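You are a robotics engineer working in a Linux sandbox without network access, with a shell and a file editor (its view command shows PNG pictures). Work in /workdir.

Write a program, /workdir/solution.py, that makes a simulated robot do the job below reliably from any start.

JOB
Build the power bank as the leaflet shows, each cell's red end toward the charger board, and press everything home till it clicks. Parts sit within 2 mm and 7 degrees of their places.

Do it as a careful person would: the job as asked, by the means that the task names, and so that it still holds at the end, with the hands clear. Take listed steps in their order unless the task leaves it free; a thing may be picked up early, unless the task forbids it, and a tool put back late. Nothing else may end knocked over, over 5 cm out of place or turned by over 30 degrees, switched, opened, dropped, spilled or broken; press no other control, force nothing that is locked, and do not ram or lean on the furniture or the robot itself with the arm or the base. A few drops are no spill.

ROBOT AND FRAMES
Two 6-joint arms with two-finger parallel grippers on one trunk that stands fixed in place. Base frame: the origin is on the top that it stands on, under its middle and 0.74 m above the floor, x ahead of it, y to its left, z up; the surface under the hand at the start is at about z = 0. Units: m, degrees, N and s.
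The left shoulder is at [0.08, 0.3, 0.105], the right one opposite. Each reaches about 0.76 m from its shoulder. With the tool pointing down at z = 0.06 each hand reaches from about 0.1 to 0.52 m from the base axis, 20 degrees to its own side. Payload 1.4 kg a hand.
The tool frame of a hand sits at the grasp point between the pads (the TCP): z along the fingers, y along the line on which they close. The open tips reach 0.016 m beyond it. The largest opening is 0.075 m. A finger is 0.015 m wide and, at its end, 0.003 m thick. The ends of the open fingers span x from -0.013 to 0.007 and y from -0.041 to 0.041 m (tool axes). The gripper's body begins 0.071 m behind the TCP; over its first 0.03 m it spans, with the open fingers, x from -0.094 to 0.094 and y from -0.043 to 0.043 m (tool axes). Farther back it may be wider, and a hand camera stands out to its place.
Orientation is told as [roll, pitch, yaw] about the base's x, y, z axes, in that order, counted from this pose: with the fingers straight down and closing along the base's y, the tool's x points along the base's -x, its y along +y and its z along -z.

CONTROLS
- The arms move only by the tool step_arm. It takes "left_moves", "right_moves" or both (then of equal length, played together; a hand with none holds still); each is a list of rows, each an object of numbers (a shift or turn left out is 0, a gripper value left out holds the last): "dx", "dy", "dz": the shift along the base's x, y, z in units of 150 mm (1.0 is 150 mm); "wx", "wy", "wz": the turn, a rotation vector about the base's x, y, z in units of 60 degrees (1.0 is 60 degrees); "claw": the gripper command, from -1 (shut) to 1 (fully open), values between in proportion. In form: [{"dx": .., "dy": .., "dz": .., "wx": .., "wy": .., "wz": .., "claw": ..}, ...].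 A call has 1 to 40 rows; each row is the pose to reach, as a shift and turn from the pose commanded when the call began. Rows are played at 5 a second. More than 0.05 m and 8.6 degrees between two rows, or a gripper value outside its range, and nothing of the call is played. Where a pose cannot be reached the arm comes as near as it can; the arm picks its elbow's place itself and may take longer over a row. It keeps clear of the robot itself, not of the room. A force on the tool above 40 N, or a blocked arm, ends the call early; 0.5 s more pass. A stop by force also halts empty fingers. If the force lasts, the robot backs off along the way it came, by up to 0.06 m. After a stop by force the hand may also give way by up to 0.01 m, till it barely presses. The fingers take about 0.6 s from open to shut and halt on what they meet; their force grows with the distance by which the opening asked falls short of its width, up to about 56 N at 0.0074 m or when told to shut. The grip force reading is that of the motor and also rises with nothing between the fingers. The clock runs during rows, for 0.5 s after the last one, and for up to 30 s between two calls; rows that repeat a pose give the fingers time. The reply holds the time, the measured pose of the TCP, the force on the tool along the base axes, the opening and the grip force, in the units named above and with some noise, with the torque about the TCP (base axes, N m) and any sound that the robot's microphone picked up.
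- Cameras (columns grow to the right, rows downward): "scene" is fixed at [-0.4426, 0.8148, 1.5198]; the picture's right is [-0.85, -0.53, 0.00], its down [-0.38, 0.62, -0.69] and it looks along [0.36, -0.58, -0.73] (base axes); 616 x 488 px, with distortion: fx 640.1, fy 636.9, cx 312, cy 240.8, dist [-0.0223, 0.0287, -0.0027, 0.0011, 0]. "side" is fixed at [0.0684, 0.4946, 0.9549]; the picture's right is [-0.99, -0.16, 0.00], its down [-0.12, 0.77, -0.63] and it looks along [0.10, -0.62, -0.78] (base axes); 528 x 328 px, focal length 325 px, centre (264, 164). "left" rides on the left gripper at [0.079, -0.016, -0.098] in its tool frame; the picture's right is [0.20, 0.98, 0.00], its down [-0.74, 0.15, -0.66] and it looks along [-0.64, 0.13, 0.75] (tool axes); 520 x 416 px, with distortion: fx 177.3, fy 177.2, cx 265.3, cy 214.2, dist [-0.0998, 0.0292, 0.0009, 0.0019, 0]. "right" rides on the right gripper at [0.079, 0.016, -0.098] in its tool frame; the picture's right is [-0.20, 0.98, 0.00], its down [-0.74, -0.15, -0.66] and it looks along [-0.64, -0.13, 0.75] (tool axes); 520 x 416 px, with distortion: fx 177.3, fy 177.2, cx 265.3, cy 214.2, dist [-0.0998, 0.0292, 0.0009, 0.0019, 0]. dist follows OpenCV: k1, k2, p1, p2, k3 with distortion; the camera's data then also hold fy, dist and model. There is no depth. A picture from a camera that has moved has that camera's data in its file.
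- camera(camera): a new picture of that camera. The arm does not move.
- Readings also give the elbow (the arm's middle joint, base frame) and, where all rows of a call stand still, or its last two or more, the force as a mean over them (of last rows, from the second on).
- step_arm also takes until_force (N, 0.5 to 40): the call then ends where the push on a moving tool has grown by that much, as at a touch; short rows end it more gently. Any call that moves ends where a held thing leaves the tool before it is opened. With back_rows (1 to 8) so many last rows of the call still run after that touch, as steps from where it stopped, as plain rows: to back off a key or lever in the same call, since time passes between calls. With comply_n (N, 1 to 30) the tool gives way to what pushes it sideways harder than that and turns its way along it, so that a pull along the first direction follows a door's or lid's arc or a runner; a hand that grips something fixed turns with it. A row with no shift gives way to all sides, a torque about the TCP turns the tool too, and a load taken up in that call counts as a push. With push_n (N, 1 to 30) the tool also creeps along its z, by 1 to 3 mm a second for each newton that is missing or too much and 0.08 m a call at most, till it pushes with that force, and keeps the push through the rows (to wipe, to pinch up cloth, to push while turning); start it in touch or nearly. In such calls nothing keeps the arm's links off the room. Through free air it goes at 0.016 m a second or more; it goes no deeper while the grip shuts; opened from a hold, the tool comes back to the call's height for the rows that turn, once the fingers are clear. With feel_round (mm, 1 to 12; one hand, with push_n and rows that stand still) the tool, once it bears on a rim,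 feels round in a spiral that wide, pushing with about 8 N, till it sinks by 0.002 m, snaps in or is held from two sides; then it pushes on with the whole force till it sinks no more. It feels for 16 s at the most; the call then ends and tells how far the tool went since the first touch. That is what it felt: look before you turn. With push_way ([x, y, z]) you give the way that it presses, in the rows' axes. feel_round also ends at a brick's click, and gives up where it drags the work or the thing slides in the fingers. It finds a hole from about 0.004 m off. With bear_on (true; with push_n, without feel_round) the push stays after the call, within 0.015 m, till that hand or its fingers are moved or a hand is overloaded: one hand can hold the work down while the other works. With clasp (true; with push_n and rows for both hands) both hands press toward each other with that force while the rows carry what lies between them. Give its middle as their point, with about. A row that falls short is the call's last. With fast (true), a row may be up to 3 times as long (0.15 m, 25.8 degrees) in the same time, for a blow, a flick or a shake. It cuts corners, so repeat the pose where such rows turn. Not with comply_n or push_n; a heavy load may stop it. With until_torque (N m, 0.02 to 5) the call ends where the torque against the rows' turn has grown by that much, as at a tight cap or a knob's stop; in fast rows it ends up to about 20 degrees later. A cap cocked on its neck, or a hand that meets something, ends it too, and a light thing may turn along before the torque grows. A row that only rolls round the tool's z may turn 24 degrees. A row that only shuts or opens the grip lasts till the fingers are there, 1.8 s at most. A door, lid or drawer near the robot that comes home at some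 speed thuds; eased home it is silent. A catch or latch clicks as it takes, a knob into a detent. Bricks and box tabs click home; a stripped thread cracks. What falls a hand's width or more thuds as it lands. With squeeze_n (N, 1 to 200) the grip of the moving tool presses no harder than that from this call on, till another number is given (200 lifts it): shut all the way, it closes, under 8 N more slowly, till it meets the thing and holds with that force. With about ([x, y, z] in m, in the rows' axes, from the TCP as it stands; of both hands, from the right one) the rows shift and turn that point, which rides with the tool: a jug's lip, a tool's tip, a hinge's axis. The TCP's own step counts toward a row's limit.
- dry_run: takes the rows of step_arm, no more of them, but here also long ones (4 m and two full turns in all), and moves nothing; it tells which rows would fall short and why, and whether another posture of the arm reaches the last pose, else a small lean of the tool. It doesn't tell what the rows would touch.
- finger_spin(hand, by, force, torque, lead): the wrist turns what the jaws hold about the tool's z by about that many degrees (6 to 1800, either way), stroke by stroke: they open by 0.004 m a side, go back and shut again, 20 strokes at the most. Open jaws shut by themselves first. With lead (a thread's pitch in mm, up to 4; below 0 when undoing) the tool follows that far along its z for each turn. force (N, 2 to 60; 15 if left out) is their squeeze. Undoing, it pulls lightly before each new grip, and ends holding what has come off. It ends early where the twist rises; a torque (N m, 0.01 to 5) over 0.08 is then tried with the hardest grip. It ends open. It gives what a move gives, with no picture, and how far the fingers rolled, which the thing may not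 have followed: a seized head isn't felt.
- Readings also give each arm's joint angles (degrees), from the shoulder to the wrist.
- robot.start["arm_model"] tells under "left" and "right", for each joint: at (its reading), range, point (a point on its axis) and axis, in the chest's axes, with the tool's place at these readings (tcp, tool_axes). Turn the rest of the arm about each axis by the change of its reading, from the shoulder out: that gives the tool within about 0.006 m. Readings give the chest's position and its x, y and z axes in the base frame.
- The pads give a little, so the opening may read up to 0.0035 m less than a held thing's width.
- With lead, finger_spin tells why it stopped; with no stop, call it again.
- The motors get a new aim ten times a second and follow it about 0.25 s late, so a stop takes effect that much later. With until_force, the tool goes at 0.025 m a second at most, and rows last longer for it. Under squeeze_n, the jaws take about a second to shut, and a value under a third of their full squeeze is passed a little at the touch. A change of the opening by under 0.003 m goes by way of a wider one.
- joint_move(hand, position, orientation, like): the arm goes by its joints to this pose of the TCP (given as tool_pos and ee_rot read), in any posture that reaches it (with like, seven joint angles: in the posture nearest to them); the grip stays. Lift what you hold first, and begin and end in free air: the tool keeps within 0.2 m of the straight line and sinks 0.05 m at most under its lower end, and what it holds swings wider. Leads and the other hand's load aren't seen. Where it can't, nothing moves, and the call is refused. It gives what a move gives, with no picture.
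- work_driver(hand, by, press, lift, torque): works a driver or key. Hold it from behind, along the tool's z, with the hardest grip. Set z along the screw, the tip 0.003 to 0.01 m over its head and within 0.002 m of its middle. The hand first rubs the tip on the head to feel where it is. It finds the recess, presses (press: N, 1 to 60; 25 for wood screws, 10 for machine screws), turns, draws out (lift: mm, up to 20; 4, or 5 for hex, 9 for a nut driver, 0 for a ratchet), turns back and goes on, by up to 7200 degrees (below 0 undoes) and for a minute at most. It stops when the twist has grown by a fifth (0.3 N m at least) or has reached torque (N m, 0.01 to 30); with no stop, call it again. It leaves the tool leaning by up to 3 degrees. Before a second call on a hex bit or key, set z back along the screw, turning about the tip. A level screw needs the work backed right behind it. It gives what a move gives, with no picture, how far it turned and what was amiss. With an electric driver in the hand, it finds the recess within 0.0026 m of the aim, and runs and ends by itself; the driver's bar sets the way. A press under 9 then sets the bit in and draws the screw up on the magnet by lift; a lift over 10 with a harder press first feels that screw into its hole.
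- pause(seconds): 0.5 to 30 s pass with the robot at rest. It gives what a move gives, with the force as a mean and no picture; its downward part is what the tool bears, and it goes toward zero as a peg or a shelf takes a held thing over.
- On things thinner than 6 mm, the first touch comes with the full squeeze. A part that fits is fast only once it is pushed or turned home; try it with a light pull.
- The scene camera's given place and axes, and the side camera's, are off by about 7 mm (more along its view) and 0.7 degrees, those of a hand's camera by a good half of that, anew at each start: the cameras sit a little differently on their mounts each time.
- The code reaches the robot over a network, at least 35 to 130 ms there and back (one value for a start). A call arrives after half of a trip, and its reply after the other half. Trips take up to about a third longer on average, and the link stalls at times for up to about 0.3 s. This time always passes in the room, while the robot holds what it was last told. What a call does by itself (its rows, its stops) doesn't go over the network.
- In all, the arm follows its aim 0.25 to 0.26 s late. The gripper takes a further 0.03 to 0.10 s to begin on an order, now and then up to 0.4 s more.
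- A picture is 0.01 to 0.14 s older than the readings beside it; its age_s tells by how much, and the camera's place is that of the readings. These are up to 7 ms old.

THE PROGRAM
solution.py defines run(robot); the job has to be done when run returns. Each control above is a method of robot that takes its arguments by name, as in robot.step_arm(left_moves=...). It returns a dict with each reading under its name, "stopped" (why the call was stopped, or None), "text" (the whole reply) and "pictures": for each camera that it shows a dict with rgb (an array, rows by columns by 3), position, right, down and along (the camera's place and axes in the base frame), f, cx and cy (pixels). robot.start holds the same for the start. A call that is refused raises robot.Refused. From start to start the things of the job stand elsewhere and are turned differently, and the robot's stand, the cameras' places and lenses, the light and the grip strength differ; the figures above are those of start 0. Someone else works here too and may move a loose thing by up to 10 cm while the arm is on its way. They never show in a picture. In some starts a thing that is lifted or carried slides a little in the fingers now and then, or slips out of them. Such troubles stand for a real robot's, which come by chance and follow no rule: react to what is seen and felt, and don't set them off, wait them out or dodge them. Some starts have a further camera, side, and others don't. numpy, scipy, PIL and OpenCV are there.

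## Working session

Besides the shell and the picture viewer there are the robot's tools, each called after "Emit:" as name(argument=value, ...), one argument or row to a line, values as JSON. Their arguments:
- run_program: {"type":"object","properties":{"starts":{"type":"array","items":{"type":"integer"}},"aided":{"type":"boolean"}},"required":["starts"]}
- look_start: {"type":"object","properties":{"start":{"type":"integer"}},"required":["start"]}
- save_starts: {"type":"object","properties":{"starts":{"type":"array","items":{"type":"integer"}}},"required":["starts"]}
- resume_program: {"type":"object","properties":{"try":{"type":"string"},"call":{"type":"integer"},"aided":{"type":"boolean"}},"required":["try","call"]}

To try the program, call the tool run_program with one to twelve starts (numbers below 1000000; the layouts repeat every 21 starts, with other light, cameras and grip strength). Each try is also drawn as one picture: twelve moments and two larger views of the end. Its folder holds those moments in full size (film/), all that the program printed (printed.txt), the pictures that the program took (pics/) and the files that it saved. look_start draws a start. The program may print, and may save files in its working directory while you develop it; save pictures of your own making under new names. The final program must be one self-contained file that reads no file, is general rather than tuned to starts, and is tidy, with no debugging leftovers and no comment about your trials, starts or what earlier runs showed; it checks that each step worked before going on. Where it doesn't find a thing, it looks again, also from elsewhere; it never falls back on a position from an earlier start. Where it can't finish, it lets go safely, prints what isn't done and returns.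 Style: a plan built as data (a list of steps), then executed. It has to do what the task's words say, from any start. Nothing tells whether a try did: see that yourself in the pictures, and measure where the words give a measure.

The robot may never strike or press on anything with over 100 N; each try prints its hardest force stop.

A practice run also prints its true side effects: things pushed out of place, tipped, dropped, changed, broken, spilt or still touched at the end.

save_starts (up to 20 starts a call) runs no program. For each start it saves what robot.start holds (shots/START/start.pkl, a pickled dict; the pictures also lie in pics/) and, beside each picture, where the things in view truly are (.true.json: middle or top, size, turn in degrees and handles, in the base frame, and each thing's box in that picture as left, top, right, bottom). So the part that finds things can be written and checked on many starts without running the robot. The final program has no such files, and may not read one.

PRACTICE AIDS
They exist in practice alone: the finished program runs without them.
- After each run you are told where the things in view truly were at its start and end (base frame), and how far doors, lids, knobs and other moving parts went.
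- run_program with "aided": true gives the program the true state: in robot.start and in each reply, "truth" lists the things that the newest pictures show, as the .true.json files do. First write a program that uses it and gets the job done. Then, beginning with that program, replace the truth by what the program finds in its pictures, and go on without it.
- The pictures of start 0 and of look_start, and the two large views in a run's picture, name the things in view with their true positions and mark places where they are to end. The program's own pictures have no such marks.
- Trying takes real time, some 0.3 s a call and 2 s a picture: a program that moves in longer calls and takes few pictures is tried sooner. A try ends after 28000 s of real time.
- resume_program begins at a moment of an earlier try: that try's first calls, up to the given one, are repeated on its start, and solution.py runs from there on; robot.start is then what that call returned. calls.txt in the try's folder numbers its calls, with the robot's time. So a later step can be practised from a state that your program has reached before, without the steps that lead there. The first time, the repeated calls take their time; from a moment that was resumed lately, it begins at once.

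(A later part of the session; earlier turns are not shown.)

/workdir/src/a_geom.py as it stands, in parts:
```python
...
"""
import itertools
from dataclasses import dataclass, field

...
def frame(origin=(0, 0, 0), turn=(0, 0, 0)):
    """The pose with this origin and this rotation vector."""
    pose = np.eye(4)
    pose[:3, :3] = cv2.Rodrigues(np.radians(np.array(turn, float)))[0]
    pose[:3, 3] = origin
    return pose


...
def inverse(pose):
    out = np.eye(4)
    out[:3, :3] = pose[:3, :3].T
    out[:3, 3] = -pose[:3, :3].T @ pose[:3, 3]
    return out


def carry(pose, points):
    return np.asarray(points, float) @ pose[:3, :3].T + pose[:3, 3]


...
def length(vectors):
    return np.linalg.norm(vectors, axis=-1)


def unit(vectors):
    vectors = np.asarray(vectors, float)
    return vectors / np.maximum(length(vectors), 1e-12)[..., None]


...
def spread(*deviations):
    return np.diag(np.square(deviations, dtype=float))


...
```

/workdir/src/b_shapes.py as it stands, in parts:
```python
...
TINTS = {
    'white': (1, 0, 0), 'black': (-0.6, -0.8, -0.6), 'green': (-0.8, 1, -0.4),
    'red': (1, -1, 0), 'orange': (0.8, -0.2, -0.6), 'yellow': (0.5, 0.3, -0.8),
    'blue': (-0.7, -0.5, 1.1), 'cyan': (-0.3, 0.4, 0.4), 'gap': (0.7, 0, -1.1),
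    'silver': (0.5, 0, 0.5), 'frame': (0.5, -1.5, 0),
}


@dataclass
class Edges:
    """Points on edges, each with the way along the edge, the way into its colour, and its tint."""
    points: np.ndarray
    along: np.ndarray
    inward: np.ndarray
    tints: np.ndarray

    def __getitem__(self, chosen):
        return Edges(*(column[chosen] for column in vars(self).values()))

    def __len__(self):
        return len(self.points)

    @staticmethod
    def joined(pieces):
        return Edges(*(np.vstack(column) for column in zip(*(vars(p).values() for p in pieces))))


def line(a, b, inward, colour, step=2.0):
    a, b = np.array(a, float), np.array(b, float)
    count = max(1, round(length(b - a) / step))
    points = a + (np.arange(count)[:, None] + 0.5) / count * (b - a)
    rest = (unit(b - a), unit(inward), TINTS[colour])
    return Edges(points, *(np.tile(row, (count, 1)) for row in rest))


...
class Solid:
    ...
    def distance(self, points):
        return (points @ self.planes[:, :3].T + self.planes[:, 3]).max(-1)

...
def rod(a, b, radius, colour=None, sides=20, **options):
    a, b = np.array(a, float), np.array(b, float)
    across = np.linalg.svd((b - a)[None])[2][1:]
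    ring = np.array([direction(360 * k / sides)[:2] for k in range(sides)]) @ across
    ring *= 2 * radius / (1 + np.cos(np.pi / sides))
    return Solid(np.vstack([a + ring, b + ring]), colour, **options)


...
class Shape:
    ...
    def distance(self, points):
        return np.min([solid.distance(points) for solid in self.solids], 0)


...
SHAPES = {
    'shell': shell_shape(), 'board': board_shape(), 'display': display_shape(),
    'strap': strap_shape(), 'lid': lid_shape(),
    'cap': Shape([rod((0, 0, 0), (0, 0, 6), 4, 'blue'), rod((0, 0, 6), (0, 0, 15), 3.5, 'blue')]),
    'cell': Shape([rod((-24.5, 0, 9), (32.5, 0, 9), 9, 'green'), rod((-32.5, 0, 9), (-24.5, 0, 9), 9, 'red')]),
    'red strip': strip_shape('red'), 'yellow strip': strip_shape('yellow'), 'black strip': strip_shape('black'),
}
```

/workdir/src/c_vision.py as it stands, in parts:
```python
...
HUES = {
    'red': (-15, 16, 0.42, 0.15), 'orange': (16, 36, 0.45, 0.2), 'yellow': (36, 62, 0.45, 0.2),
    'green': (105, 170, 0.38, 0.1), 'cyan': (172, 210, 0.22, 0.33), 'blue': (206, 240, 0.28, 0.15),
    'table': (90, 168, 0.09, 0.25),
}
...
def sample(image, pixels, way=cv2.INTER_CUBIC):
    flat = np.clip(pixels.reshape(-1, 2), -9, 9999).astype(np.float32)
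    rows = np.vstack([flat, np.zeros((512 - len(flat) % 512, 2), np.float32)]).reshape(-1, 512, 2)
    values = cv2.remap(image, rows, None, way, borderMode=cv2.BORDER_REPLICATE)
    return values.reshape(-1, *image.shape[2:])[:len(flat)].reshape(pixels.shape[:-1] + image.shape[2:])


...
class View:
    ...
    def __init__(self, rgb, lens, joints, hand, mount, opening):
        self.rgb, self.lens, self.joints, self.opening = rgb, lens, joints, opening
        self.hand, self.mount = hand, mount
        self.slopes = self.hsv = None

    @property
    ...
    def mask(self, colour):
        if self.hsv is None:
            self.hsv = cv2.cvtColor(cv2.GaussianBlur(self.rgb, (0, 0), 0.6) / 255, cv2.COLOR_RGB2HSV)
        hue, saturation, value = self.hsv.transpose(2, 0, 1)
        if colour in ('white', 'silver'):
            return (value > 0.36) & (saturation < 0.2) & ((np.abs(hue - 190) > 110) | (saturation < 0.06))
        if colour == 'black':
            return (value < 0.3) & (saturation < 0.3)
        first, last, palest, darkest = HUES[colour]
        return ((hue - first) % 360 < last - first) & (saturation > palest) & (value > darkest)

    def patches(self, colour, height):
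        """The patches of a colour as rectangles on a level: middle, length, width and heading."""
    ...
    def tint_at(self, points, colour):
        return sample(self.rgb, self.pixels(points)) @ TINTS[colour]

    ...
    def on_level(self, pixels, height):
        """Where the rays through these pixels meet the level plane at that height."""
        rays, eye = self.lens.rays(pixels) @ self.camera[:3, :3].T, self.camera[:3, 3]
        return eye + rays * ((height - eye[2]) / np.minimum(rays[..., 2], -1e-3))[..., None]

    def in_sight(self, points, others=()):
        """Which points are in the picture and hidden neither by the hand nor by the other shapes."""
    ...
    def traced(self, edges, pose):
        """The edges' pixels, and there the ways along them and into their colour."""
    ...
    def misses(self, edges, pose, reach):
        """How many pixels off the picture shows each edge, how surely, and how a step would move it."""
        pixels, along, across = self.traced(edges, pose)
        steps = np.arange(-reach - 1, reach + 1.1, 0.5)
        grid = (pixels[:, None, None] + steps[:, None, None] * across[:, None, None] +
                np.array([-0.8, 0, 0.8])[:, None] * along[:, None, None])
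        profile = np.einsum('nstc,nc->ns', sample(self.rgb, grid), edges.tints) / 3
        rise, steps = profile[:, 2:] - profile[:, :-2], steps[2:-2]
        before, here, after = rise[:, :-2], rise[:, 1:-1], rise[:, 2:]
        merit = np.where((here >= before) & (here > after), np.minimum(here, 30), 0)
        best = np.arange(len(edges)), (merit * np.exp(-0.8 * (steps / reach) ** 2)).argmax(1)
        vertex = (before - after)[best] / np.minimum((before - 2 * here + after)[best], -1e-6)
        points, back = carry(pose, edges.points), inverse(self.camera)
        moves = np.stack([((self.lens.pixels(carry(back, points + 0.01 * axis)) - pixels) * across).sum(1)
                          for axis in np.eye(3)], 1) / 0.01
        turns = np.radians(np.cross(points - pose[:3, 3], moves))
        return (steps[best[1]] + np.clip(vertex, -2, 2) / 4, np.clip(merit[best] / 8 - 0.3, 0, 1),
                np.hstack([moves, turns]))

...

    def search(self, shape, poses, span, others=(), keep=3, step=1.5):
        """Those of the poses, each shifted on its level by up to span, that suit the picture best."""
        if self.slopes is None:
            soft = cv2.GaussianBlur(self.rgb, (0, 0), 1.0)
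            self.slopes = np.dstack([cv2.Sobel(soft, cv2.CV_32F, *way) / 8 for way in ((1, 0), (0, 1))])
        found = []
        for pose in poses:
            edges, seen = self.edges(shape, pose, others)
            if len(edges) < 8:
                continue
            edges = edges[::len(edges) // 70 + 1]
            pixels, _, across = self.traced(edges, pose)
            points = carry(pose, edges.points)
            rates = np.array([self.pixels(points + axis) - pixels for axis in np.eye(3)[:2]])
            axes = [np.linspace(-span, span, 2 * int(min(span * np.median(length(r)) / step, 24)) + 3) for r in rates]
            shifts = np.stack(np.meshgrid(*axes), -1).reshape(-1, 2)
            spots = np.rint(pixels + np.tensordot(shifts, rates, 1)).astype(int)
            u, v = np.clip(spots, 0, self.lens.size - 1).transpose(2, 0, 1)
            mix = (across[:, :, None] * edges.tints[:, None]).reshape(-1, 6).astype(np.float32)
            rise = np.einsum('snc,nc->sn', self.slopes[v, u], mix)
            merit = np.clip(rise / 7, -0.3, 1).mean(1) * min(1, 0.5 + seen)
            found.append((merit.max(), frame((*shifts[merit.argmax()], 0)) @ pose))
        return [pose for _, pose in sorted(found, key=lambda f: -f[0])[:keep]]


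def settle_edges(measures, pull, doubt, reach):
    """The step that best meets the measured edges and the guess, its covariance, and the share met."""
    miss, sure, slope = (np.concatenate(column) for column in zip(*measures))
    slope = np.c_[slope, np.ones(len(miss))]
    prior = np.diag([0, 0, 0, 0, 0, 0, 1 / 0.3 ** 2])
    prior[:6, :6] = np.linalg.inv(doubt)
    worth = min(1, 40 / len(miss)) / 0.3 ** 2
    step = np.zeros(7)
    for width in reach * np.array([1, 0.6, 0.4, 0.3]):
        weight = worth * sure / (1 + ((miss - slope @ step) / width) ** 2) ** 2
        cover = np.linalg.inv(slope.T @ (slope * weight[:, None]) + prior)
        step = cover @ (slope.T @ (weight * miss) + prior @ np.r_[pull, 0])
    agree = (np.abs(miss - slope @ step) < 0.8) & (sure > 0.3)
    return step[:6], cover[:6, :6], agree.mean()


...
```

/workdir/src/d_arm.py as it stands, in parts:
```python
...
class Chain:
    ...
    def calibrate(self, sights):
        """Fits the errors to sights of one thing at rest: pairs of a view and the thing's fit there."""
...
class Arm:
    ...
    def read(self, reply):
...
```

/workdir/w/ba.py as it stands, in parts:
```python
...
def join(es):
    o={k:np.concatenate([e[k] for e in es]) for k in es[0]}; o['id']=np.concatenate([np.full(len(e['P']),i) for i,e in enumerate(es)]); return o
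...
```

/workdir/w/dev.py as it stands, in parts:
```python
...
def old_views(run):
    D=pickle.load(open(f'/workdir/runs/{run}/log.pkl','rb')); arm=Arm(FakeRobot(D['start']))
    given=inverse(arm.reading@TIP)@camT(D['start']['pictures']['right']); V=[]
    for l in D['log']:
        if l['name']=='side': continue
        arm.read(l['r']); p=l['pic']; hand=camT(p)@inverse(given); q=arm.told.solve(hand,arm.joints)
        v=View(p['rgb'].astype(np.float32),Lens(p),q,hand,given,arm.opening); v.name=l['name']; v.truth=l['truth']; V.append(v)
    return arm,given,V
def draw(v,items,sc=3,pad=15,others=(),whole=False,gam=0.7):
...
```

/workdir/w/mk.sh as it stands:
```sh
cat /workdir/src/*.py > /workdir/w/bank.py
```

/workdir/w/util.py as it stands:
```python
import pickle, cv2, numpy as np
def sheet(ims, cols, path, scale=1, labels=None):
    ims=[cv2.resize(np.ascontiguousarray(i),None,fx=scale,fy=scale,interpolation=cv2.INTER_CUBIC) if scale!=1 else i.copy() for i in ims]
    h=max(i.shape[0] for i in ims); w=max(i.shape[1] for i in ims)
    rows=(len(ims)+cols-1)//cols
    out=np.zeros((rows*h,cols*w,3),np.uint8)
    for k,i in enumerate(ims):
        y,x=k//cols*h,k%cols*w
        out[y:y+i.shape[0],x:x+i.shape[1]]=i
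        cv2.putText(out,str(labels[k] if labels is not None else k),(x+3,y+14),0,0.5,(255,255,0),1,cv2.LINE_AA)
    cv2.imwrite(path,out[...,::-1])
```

```bash
cd /workdir && python3 - <<'EOF'
s=open('src/b_shapes.py').read()
s=s.replace('''    'silver': (0.5, 0, 0.5), 'frame': (0.5, -1.5, 0),
}
''','''    'silver': (0.5, 0, 0.5), 'frame': (0.5, -1.5, 0),
}
COLOURS, TINT_TABLE = list(TINTS), np.array(list(TINTS.values()))
''')
s=s.replace('''each with the way along the edge, the way into its colour, and its tint."""''','''each with the way along the edge, the way into its colour, and that colour."""''')
s=s.replace("    tints: np.ndarray\n","    colours: np.ndarray\n")
s=s.replace("np.vstack(column) for column in zip(*(vars","np.concatenate(column) for column in zip(*(vars")
s=s.replace('''    rest = (unit(b - a), unit(inward), TINTS[colour])
    return Edges(points, *(np.tile(row, (count, 1)) for row in rest))''','''    return Edges(points, *(np.array([row] * count) for row in (unit(b - a), unit(inward), COLOURS.index(colour))))''')
s=s.replace("rod((-24.5, 0, 9), (32.5, 0, 9), 9, 'green'), rod((-32.5, 0, 9), (-24.5, 0, 9), 9, 'red')","rod((-24.5, 0, 0), (32.5, 0, 0), 9, 'green'), rod((-32.5, 0, 0), (-24.5, 0, 0), 9, 'red')")
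open('src/b_shapes.py','w').write(s)
s=open('src/c_vision.py').read()
s=s.replace("edges.tints)","TINT_TABLE[edges.colours])").replace("edges.tints[:, None]","TINT_TABLE[edges.colours][:, None]")
s=s.replace('''    def search(self, shape''','''    def likeness(self, shape, pose, others=()):
        """The least share, over the shape's colours, of its edges that have their colour inside them."""
        edges, _ = self.edges(shape, pose, others)
        if len(edges) < 8:
            return 0
        pixels, _, across = self.traced(edges, pose)
        shares = [1]
        for index in np.unique(edges.colours):
            mine = edges.colours == index
            if COLOURS[index] in (*HUES, 'black', 'silver') and mine.sum() >= 6:
                mask = self.mask(COLOURS[index]).astype(np.uint8)
                inside = [sample(mask, pixels[mine] + k * across[mine], cv2.INTER_NEAREST) for k in (1, 2, 3)]
                shares.append(np.max(inside, 0).mean())
        return min(shares)

    def search(self, shape''')
s=s.replace('''        if self.hsv is None:
            self.hsv = cv2.cvtColor(cv2.GaussianBlur(self.rgb, (0, 0), 0.6) / 255, cv2.COLOR_RGB2HSV)
        hue, saturation, value = self.hsv.transpose(2, 0, 1)
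''','''        hue, saturation, value = hsv_of(self)
''')
s=s.replace("        self.slopes = self.hsv = None\n","")
s=s.replace('''        if self.slopes is None:
            soft = cv2.GaussianBlur(self.rgb, (0, 0), 1.0)
            self.slopes = np.dstack([cv2.Sobel(soft, cv2.CV_32F, *way) / 8 for way in ((1, 0), (0, 1))])
''','').replace("self.slopes[v, u]","slopes_of(self)[v, u]")
s=s.replace('''def settle_edges(''','''@functools.lru_cache(4)
def hsv_of(view):
    return cv2.split(cv2.cvtColor(cv2.GaussianBlur(view.rgb, (0, 0), 0.6) / 255, cv2.COLOR_RGB2HSV))


@functools.lru_cache(2)
def slopes_of(view):
    soft = cv2.GaussianBlur(view.rgb, (0, 0), 1.0)
    return np.dstack([cv2.Sobel(soft, cv2.CV_32F, *way) / 8 for way in ((1, 0), (0, 1))])


def settle_edges(''')
open('src/c_vision.py','w').write(s)
s=open('src/a_geom.py').read().replace("import itertools\n","import functools\nimport itertools\n"); open('src/a_geom.py','w').write(s)
EOF
cat > src/e_kit.py <<'EOF'
# ---------------------------------------------------------------- the kit

@dataclass
class Hint:
    """A patch of colour that gives a part away: its sizes, where on the part it lies, and the
    headings that the part may have, counted from the patch's."""
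    colour: str
    long: tuple
    short: tuple
    anchor: tuple
    headings: tuple


def around(*middles, reach=5):
    return tuple(m + d for m in middles for d in (-reach, 0, reach))


def strip_hints(colour):
    return [Hint(colour, (42, 85), (1, 50), (0, 0, 10), around(90, reach=6))]


HINTS = {
    'shell': [Hint('white', (110, 260), (45, 130), (0, 0, 15), around(0, reach=4) + (-9, 9))],
    'lid': [Hint('blue', (120, 225), (45, 105), (0, 0, 5), around(0, reach=4))],
    'cell': [Hint('green', (38, 90), (10, 40), (4, 0, 0), around(0, 180, reach=8)),
             Hint('red', (8, 36), (4, 26), (-28.5, 0, 0), tuple(range(0, 360, 12)))],
    'strap': [Hint('orange', (45, 90), (7, 36), (0, 0, 5), around(90))],
    'board': [Hint('silver', (9, 30), (7, 24), (-4.5, y, 8), around(0, 90, 180, 270, reach=12)) for y in (-21, 21)],
    'display': [Hint('cyan', (7, 28), (4, 22), (0, 0, 16), tuple(range(0, 180, 12)))],
    'cap': [Hint('blue', (6, 34), (4, 18), (0, 0, 8), (0,))],
    'red strip': strip_hints('red'), 'yellow strip': strip_hints('yellow'), 'black strip': strip_hints('shade'),
}

# The heights at which a part's frame may lie: on its holder or a tray, or on the table.
LEVELS = {
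    'shell': (0,), 'lid': (16.4, 0), 'cell': (9, 15), 'strap': (10, 0), 'board': (13, 0), 'display': (0, 5),
    'cap': (0, 5), 'red strip': (5,), 'yellow strip': (5,), 'black strip': (5,),
}

# Points that show more of a colour than those opposite, and so tell a part's two ends apart.
TELLS = {
    'shell': ('red', np.array([(x, y, 3.9) for x in (-47, 23.2) for y in (-22, 0, 22)])),
    'lid': ('gap', np.array([(x, y, 5.4) for x in (-76, -72) for y in (-1, 3, 7)])),
}

LOOSE = spread(10, 10, 3, 2, 2, 10)


def merit(fit):
    return fit.support * fit.seen ** 0.3


def best_fit(view, kind, poses, span, doubt=LOOSE, others=(), reach=4):
    """The best fit that starts from one of the poses, or None if the picture bears none out."""
    shape, fits = SHAPES[kind], []
    for pose in view.search(shape, poses, span, others):
        fit = view.fit(shape, pose, doubt, others, reach=reach)
        if fit.support > 0.6 and fit.seen > 0.35 and view.likeness(shape, fit.pose, others) > 0.5:
            fits.append(fit)
    return max(fits, key=merit, default=None)


def right_way_round(view, kind, fit):
    """Turns the fit end for end if need be; tells whether the picture settles that."""
    if kind not in TELLS:
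        return True
    colour, points = TELLS[kind]
    ends = [carry(fit.pose, points * (s, s, 1)) for s in (1, -1)]
    tints = [view.tint_at(p[seen], colour).mean() if (seen := view.in_sight(p)).sum() >= 3 else np.nan for p in ends]
    if tints[1] > tints[0]:
        fit.pose = fit.pose @ frame(turn=(0, 0, 180))
    return abs(tints[1] - tints[0]) > 12


def sightings(view, kind, wanted, doubt=LOOSE, reach=4):
    """Fits of all the parts of a kind that the view shows at places that are wanted."""
    found = []
    for hint in HINTS[kind]:
        levels = LEVELS[kind]
        for middle, long, short, angle in view.patches(hint.colour, levels[0] + hint.anchor[2]):
            known = any(SHAPES[kind].distance(carry(inverse(f.pose), middle)) < 5 for f in found)
            if known or not (hint.long[0] < long < hint.long[1] and hint.short[0] < short < hint.short[1] and wanted(middle)):
                continue
            spots = [view.on_level(view.pixels(middle), level + hint.anchor[2]) for level in levels]
            poses = [frame(spot, (0, 0, angle + turn)) @ frame(-np.array(hint.anchor))
                     for spot in spots for turn in hint.headings]
            fit = best_fit(view, kind, poses, 5 + 0.1 * long, doubt, reach=reach)
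            if fit and right_way_round(view, kind, fit):
                found.append(fit)
    return found


EOF
python3 - <<'EOF'
s=open('/workdir/src/c_vision.py').read()
s=s.replace('''        first, last, palest''','''        if colour == 'shade':
            return (value < 0.62 * cv2.morphologyEx(value, cv2.MORPH_CLOSE, np.ones((17, 17)))) & (value < 0.25)
        first, last, palest''')
open('/workdir/src/c_vision.py','w').write(s)
EOF
sh w/mk.sh; cat > w/t7.py <<'EOF'
from dev import *
NAME={'shell':'shell','lid':'bank lid','cell':'green cell','strap':'strap','board':'charger','display':'display','cap':'button cap','red strip':'red contact','yellow strip':'yellow contact','black strip':'black contact'}
out=pickle.load(open('/tmp/t3.pkl','rb')); ims=[]
for run in ('007_start1','007_start7','007_start9','007_start11'):
    V=out[run][1]; ch=old_views(run)[0].chain
    vs=[v for v in V[6:37] if getattr(v,'shell',0) and v.shell.support>.85 and v.shell.tell>15]; ch.calibrate([(v,v.shell) for v in vs])
    res={}; t0=time.time()
    for v in V[8:]:
        v.hand=ch.pose(v.joints); items=[]
        for kind in HINTS:
            for f in sightings(v,kind,lambda p:p[0]<535 and -750<p[1]<30):
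                c=carry(f.pose,SHAPES[kind].middle); d=min([length(c[:2]-1000*np.array(t['centre'][:2])) for t in v.truth if NAME[kind] in t['name']] or [99])
                res.setdefault(kind,[]).append('%.0f:%.2f/%.1f'%(d,f.support,v.likeness(SHAPES[kind],f.pose))); items.append((SHAPES[kind],f.pose))
        if run=='007_start9': ims.append(draw(v,items,1,whole=True))
    print(run,round(time.time()-t0,1))
    for k in HINTS: print('  ',k,' '.join(res.get(k,[])))
sheet(ims[:9],3,'w/a.png')
EOF
python3 w/t7.py
```

```text
007_start1 6.2
   shell 4:0.94/1.0 4:1.00/1.0 4:0.90/1.0
   lid 5:0.82/1.0 5:0.73/1.0
   cell 7:0.93/0.6 4:0.89/0.9 7:0.93/0.6 4:0.98/1.0 4:0.91/0.9 19:0.98/1.0 3:0.91/0.7 4:0.89/0.9 10:0.94/0.9 11:0.91/0.6 3:0.89/0.8 4:0.88/0.8 4:0.98/1.0 6:0.91/0.9 2:0.88/0.9 6:0.84/0.9 6:0.90/0.8 4:0.86/0.8 9:0.97/1.0 10:0.83/0.9 9:0.91/0.7
   strap 2:0.99/1.0 16:0.97/1.0 12:0.94/1.0 16:0.98/1.0 11:0.98/1.0 4:0.98/1.0 4:0.95/1.0 5:1.00/1.0 6:1.00/1.0
   board 
   display 6:1.00/0.7 3:0.82/0.6 4:0.80/0.7 5:1.00/0.9 5:0.98/0.8
   cap 5:1.00/1.0 5:0.97/1.0
   red strip 7:0.99/1.0 6:1.00/0.9 5:1.00/0.9 5:1.00/1.0 7:0.98/1.0
   yellow strip 6:0.99/0.9 5:1.00/0.9 5:0.91/0.9 5:1.00/1.0 6:1.00/1.0
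   black strip 468:0.96/0.8 460:0.90/0.8 233:0.79/0.6 358:0.69/0.9 171:0.84/0.7 21:1.00/1.0 53:0.81/0.5 175:0.86/1.0 8:0.81/1.0 58:0.81/0.7 5:0.93/1.0 5:1.00/1.0 32:0.88/1.0 85:0.79/0.6 459:0.78/1.0 224:0.79/0.9 481:0.74/1.0 480:0.89/0.6
007_start7 4.8
   shell 4:1.00/1.0 4:1.00/1.0 5:0.99/1.0
   lid 
   cell 6:0.98/0.9 5:0.86/0.6 4:0.89/0.9 7:0.94/1.0 2:0.84/0.9 7:0.94/1.0 275:0.70/0.6 1:0.83/0.9 3:1.00/1.0 6:0.80/0.7 3:0.95/0.7 7:0.85/0.7 6:1.00/1.0 3:0.91/1.0 11:0.79/0.8 7:0.94/0.9 5:0.92/0.6 10:0.88/0.9 10:0.81/0.9 9:0.81/0.8
   strap 14:0.98/1.0 17:0.98/1.0 4:0.98/1.0 14:0.98/1.0 4:0.98/1.0 3:1.00/1.0 6:0.99/1.0 5:0.97/1.0 6:1.00/1.0 4:0.99/1.0
   board 15:0.87/0.6
   display 3:1.00/1.0
   cap 4:0.81/1.0
   red strip 7:0.99/0.9 6:1.00/0.9 8:1.00/0.9 6:1.00/1.0 8:1.00/0.9
   yellow strip 6:0.97/0.9 8:0.99/0.9 6:1.00/0.9 8:0.99/0.9
   black strip 586:0.87/0.8 500:0.93/1.0 386:0.93/0.6 5:0.85/1.0 175:0.72/0.7 249:0.89/0.6 567:0.82/0.6 252:0.71/0.8 396:0.88/0.9 464:0.69/0.7 199:0.88/1.0 4:0.95/1.0 548:0.90/0.6 579:0.89/0.7 558:0.90/0.9 541:0.90/0.7
007_start9 6.2
   shell 8:0.89/1.0 8:0.98/1.0 8:0.93/1.0
   lid 8:0.82/1.0 8:0.82/1.0 7:0.78/1.0
   cell 16:1.00/1.0 3:0.82/0.8 7:0.97/0.9 4:0.90/1.0 9:0.96/0.8 6:0.83/0.8 5:0.85/0.9 9:0.85/0.8 5:0.94/0.9 7:0.96/0.9 7:0.93/0.7 7:0.97/1.0 3:0.80/0.7 6:0.93/0.9 5:0.95/1.0 9:0.89/0.9 4:0.88/0.8 6:0.88/0.9 9:0.88/0.8 6:0.97/0.9
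   strap 8:0.97/1.0 10:0.98/1.0 4:0.97/1.0 9:0.98/1.0 6:0.98/1.0 4:0.98/1.0 5:0.97/1.0 4:0.98/1.0 5:0.95/1.0
   board 
   display 
   cap 11:1.00/1.0 10:0.95/1.0 13:1.00/1.0 9:1.00/1.0 10:0.92/1.0
   red strip 10:1.00/0.9 9:1.00/0.9 10:1.00/0.9 8:1.00/1.0 9:1.00/1.0
   yellow strip 9:0.99/1.0 9:1.00/0.9 9:0.95/0.9 8:1.00/0.9 9:0.97/1.0
   black strip 498:0.70/0.8 456:0.81/1.0 9:0.96/1.0 187:0.85/0.7 187:0.90/1.0 12:0.84/1.0 73:0.65/1.0 9:0.91/1.0 10:1.00/1.0 98:0.81/0.6 468:0.69/0.6 252:0.90/0.7 445:0.87/1.0 309:0.94/0.8 469:0.82/0.6
007_start11 5.8
   shell 29:1.00/1.0 30:1.00/1.0 29:0.94/1.0
   lid 26:0.82/1.0 22:0.74/1.0
   cell 27:0.94/0.9 29:0.91/0.8 24:0.94/0.9 26:0.81/0.8 31:0.88/0.7 24:0.82/0.9 32:0.90/0.8 30:0.70/0.6 34:0.95/0.9 29:0.94/1.0 36:1.00/0.8 26:0.89/0.9 29:0.96/0.9 31:0.92/0.9 28:0.87/0.8 24:0.97/1.0 27:0.87/0.7 28:0.93/0.9 30:0.87/0.9 24:0.86/0.8 22:0.86/0.9 29:0.91/0.9 33:0.98/0.9 24:0.85/0.9 19:0.83/0.9 32:0.78/0.8
   strap 27:0.98/1.0 25:0.98/1.0 24:1.00/1.0 31:0.99/1.0 30:0.95/1.0 34:0.98/1.0 26:0.95/1.0 29:1.00/1.0 30:1.00/1.0
   board 
   display 21:0.88/0.9 27:0.77/0.8 30:0.98/0.8 27:1.00/0.8 20:1.00/0.8
   cap 30:0.89/1.0 33:1.00/1.0 30:1.00/1.0
   red strip 27:0.99/0.9 26:1.00/1.0 24:0.94/1.0
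   yellow strip 27:1.00/0.9 25:1.00/0.9 25:1.00/1.0 23:0.98/1.0
   black strip 516:0.75/0.8 497:0.82/0.6 346:0.78/0.9 322:0.92/0.9 343:0.87/1.0 26:0.93/1.0 161:0.84/0.9 266:0.85/0.6 342:0.66/0.9 473:0.78/0.9 25:0.90/1.0 201:0.76/1.0 113:0.85/0.6 341:0.65/1.0 369:0.90/1.0 507:0.80/1.0 345:0.81/0.8 442:0.84/1.0 517:0.86/1.0 377:0.79/0.9 546:0.99/0.6
```

```bash
cd /workdir && ls -la . src w && wc -l src/*.py
```

```text
.:
total 40
drwxr-xr-x  8 agent agent 4096 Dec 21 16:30 .
drwxr-xr-x 22 root  root  4096 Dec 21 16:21 ..
drwxr-xr-x  2 agent agent 4096 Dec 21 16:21 pics
drwxr-xr-x 17 agent agent 4096 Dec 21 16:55 runs
drwxr-xr-x 42 agent agent 4096 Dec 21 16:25 shots
-rw-r--r--  1 agent agent 1519 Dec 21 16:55 solution.py
drwxr-xr-x  2 agent agent 4096 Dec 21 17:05 src
drwxr-xr-x  3 agent agent 4096 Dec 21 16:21 start0
drwxr-xr-x  3 agent agent 4096 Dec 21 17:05 w

src:
total 56
drwxr-xr-x 2 agent agent  4096 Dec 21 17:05 .
drwxr-xr-x 8 agent agent  4096 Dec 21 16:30 ..
-rw-r--r-- 1 agent agent  2580 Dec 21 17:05 a_geom.py
-rw-r--r-- 1 agent agent  9515 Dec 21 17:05 b_shapes.py
-rw-r--r-- 1 agent agent 12365 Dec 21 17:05 c_vision.py
-rw-r--r-- 1 agent agent  9497 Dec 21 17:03 d_arm.py
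-rw-r--r-- 1 agent agent  4067 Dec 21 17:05 e_kit.py

w:
total 44824
drwxr-xr-x 3 agent agent     4096 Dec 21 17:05 .
drwxr-xr-x 8 agent agent     4096 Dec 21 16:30 ..
drwxr-xr-x 2 agent agent     4096 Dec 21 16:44 __pycache__
-rw-r--r-- 1 agent agent  2270116 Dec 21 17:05 a.png
-rw-r--r-- 1 agent agent   574375 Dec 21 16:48 b.png
-rw-r--r-- 1 agent agent     4765 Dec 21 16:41 ba.py
-rw-r--r-- 1 agent agent     1840 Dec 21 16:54 ba_board.py
-rw-r--r-- 1 agent agent     1480 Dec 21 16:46 ba_fing.py
-rw-r--r-- 1 agent agent     3518 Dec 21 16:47 ba_fing2.py
-rw-r--r-- 1 agent agent     2344 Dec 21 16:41 ba_shell.py
-rw-r--r-- 1 agent agent    38024 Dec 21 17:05 bank.py
-rw-r--r-- 1 agent agent     5568 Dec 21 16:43 base.py
-rw-r--r-- 1 agent agent 32477425 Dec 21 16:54 board_views.pkl
-rw-r--r-- 1 agent agent     2727 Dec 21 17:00 dev.py
-rw-r--r-- 1 agent agent     1083 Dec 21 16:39 fit_shell.py
-rw-r--r-- 1 agent agent     1489 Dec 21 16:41 kcal.py
-rw-r--r-- 1 agent agent       43 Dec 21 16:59 mk.sh
-rw-r--r-- 1 agent agent      915 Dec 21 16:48 o1.py
-rw-r--r-- 1 agent agent      384 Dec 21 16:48 o2.py
-rw-r--r-- 1 agent agent      597 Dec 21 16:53 o3.py
-rw-r--r-- 1 agent agent  2482739 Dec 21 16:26 sc0.png
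-rw-r--r-- 1 agent agent  2630887 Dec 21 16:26 sc1.png
-rw-r--r-- 1 agent agent  2459623 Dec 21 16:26 sc2.png
-rw-r--r-- 1 agent agent  1256683 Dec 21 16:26 sc3.png
-rw-r--r-- 1 agent agent    19372 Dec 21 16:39 shell_006_start12.pkl
-rw-r--r-- 1 agent agent    11386 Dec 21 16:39 shell_006_start13.pkl
-rw-r--r-- 1 agent agent    11386 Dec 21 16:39 shell_006_start5.pkl
-rw-r--r-- 1 agent agent  1526431 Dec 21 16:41 shell_views.pkl
-rw-r--r-- 1 agent agent      330 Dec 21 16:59 t1.py
-rw-r--r-- 1 agent agent     1052 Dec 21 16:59 t2.py
-rw-r--r-- 1 agent agent      661 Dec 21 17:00 t3.py
-rw-r--r-- 1 agent agent     2247 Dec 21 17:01 t4.py
-rw-r--r-- 1 agent agent     1155 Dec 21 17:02 t5.py
-rw-r--r-- 1 agent agent      834 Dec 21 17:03 t6.py
-rw-r--r-- 1 agent agent     1231 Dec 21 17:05 t7.py
-rw-r--r-- 1 agent agent      620 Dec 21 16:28 util.py
-rw-r--r-- 1 agent agent     5175 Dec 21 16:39 vis0.py
  100 src/a_geom.py
  210 src/b_shapes.py
  239 src/c_vision.py
  196 src/d_arm.py
   92 src/e_kit.py
  837 total
```

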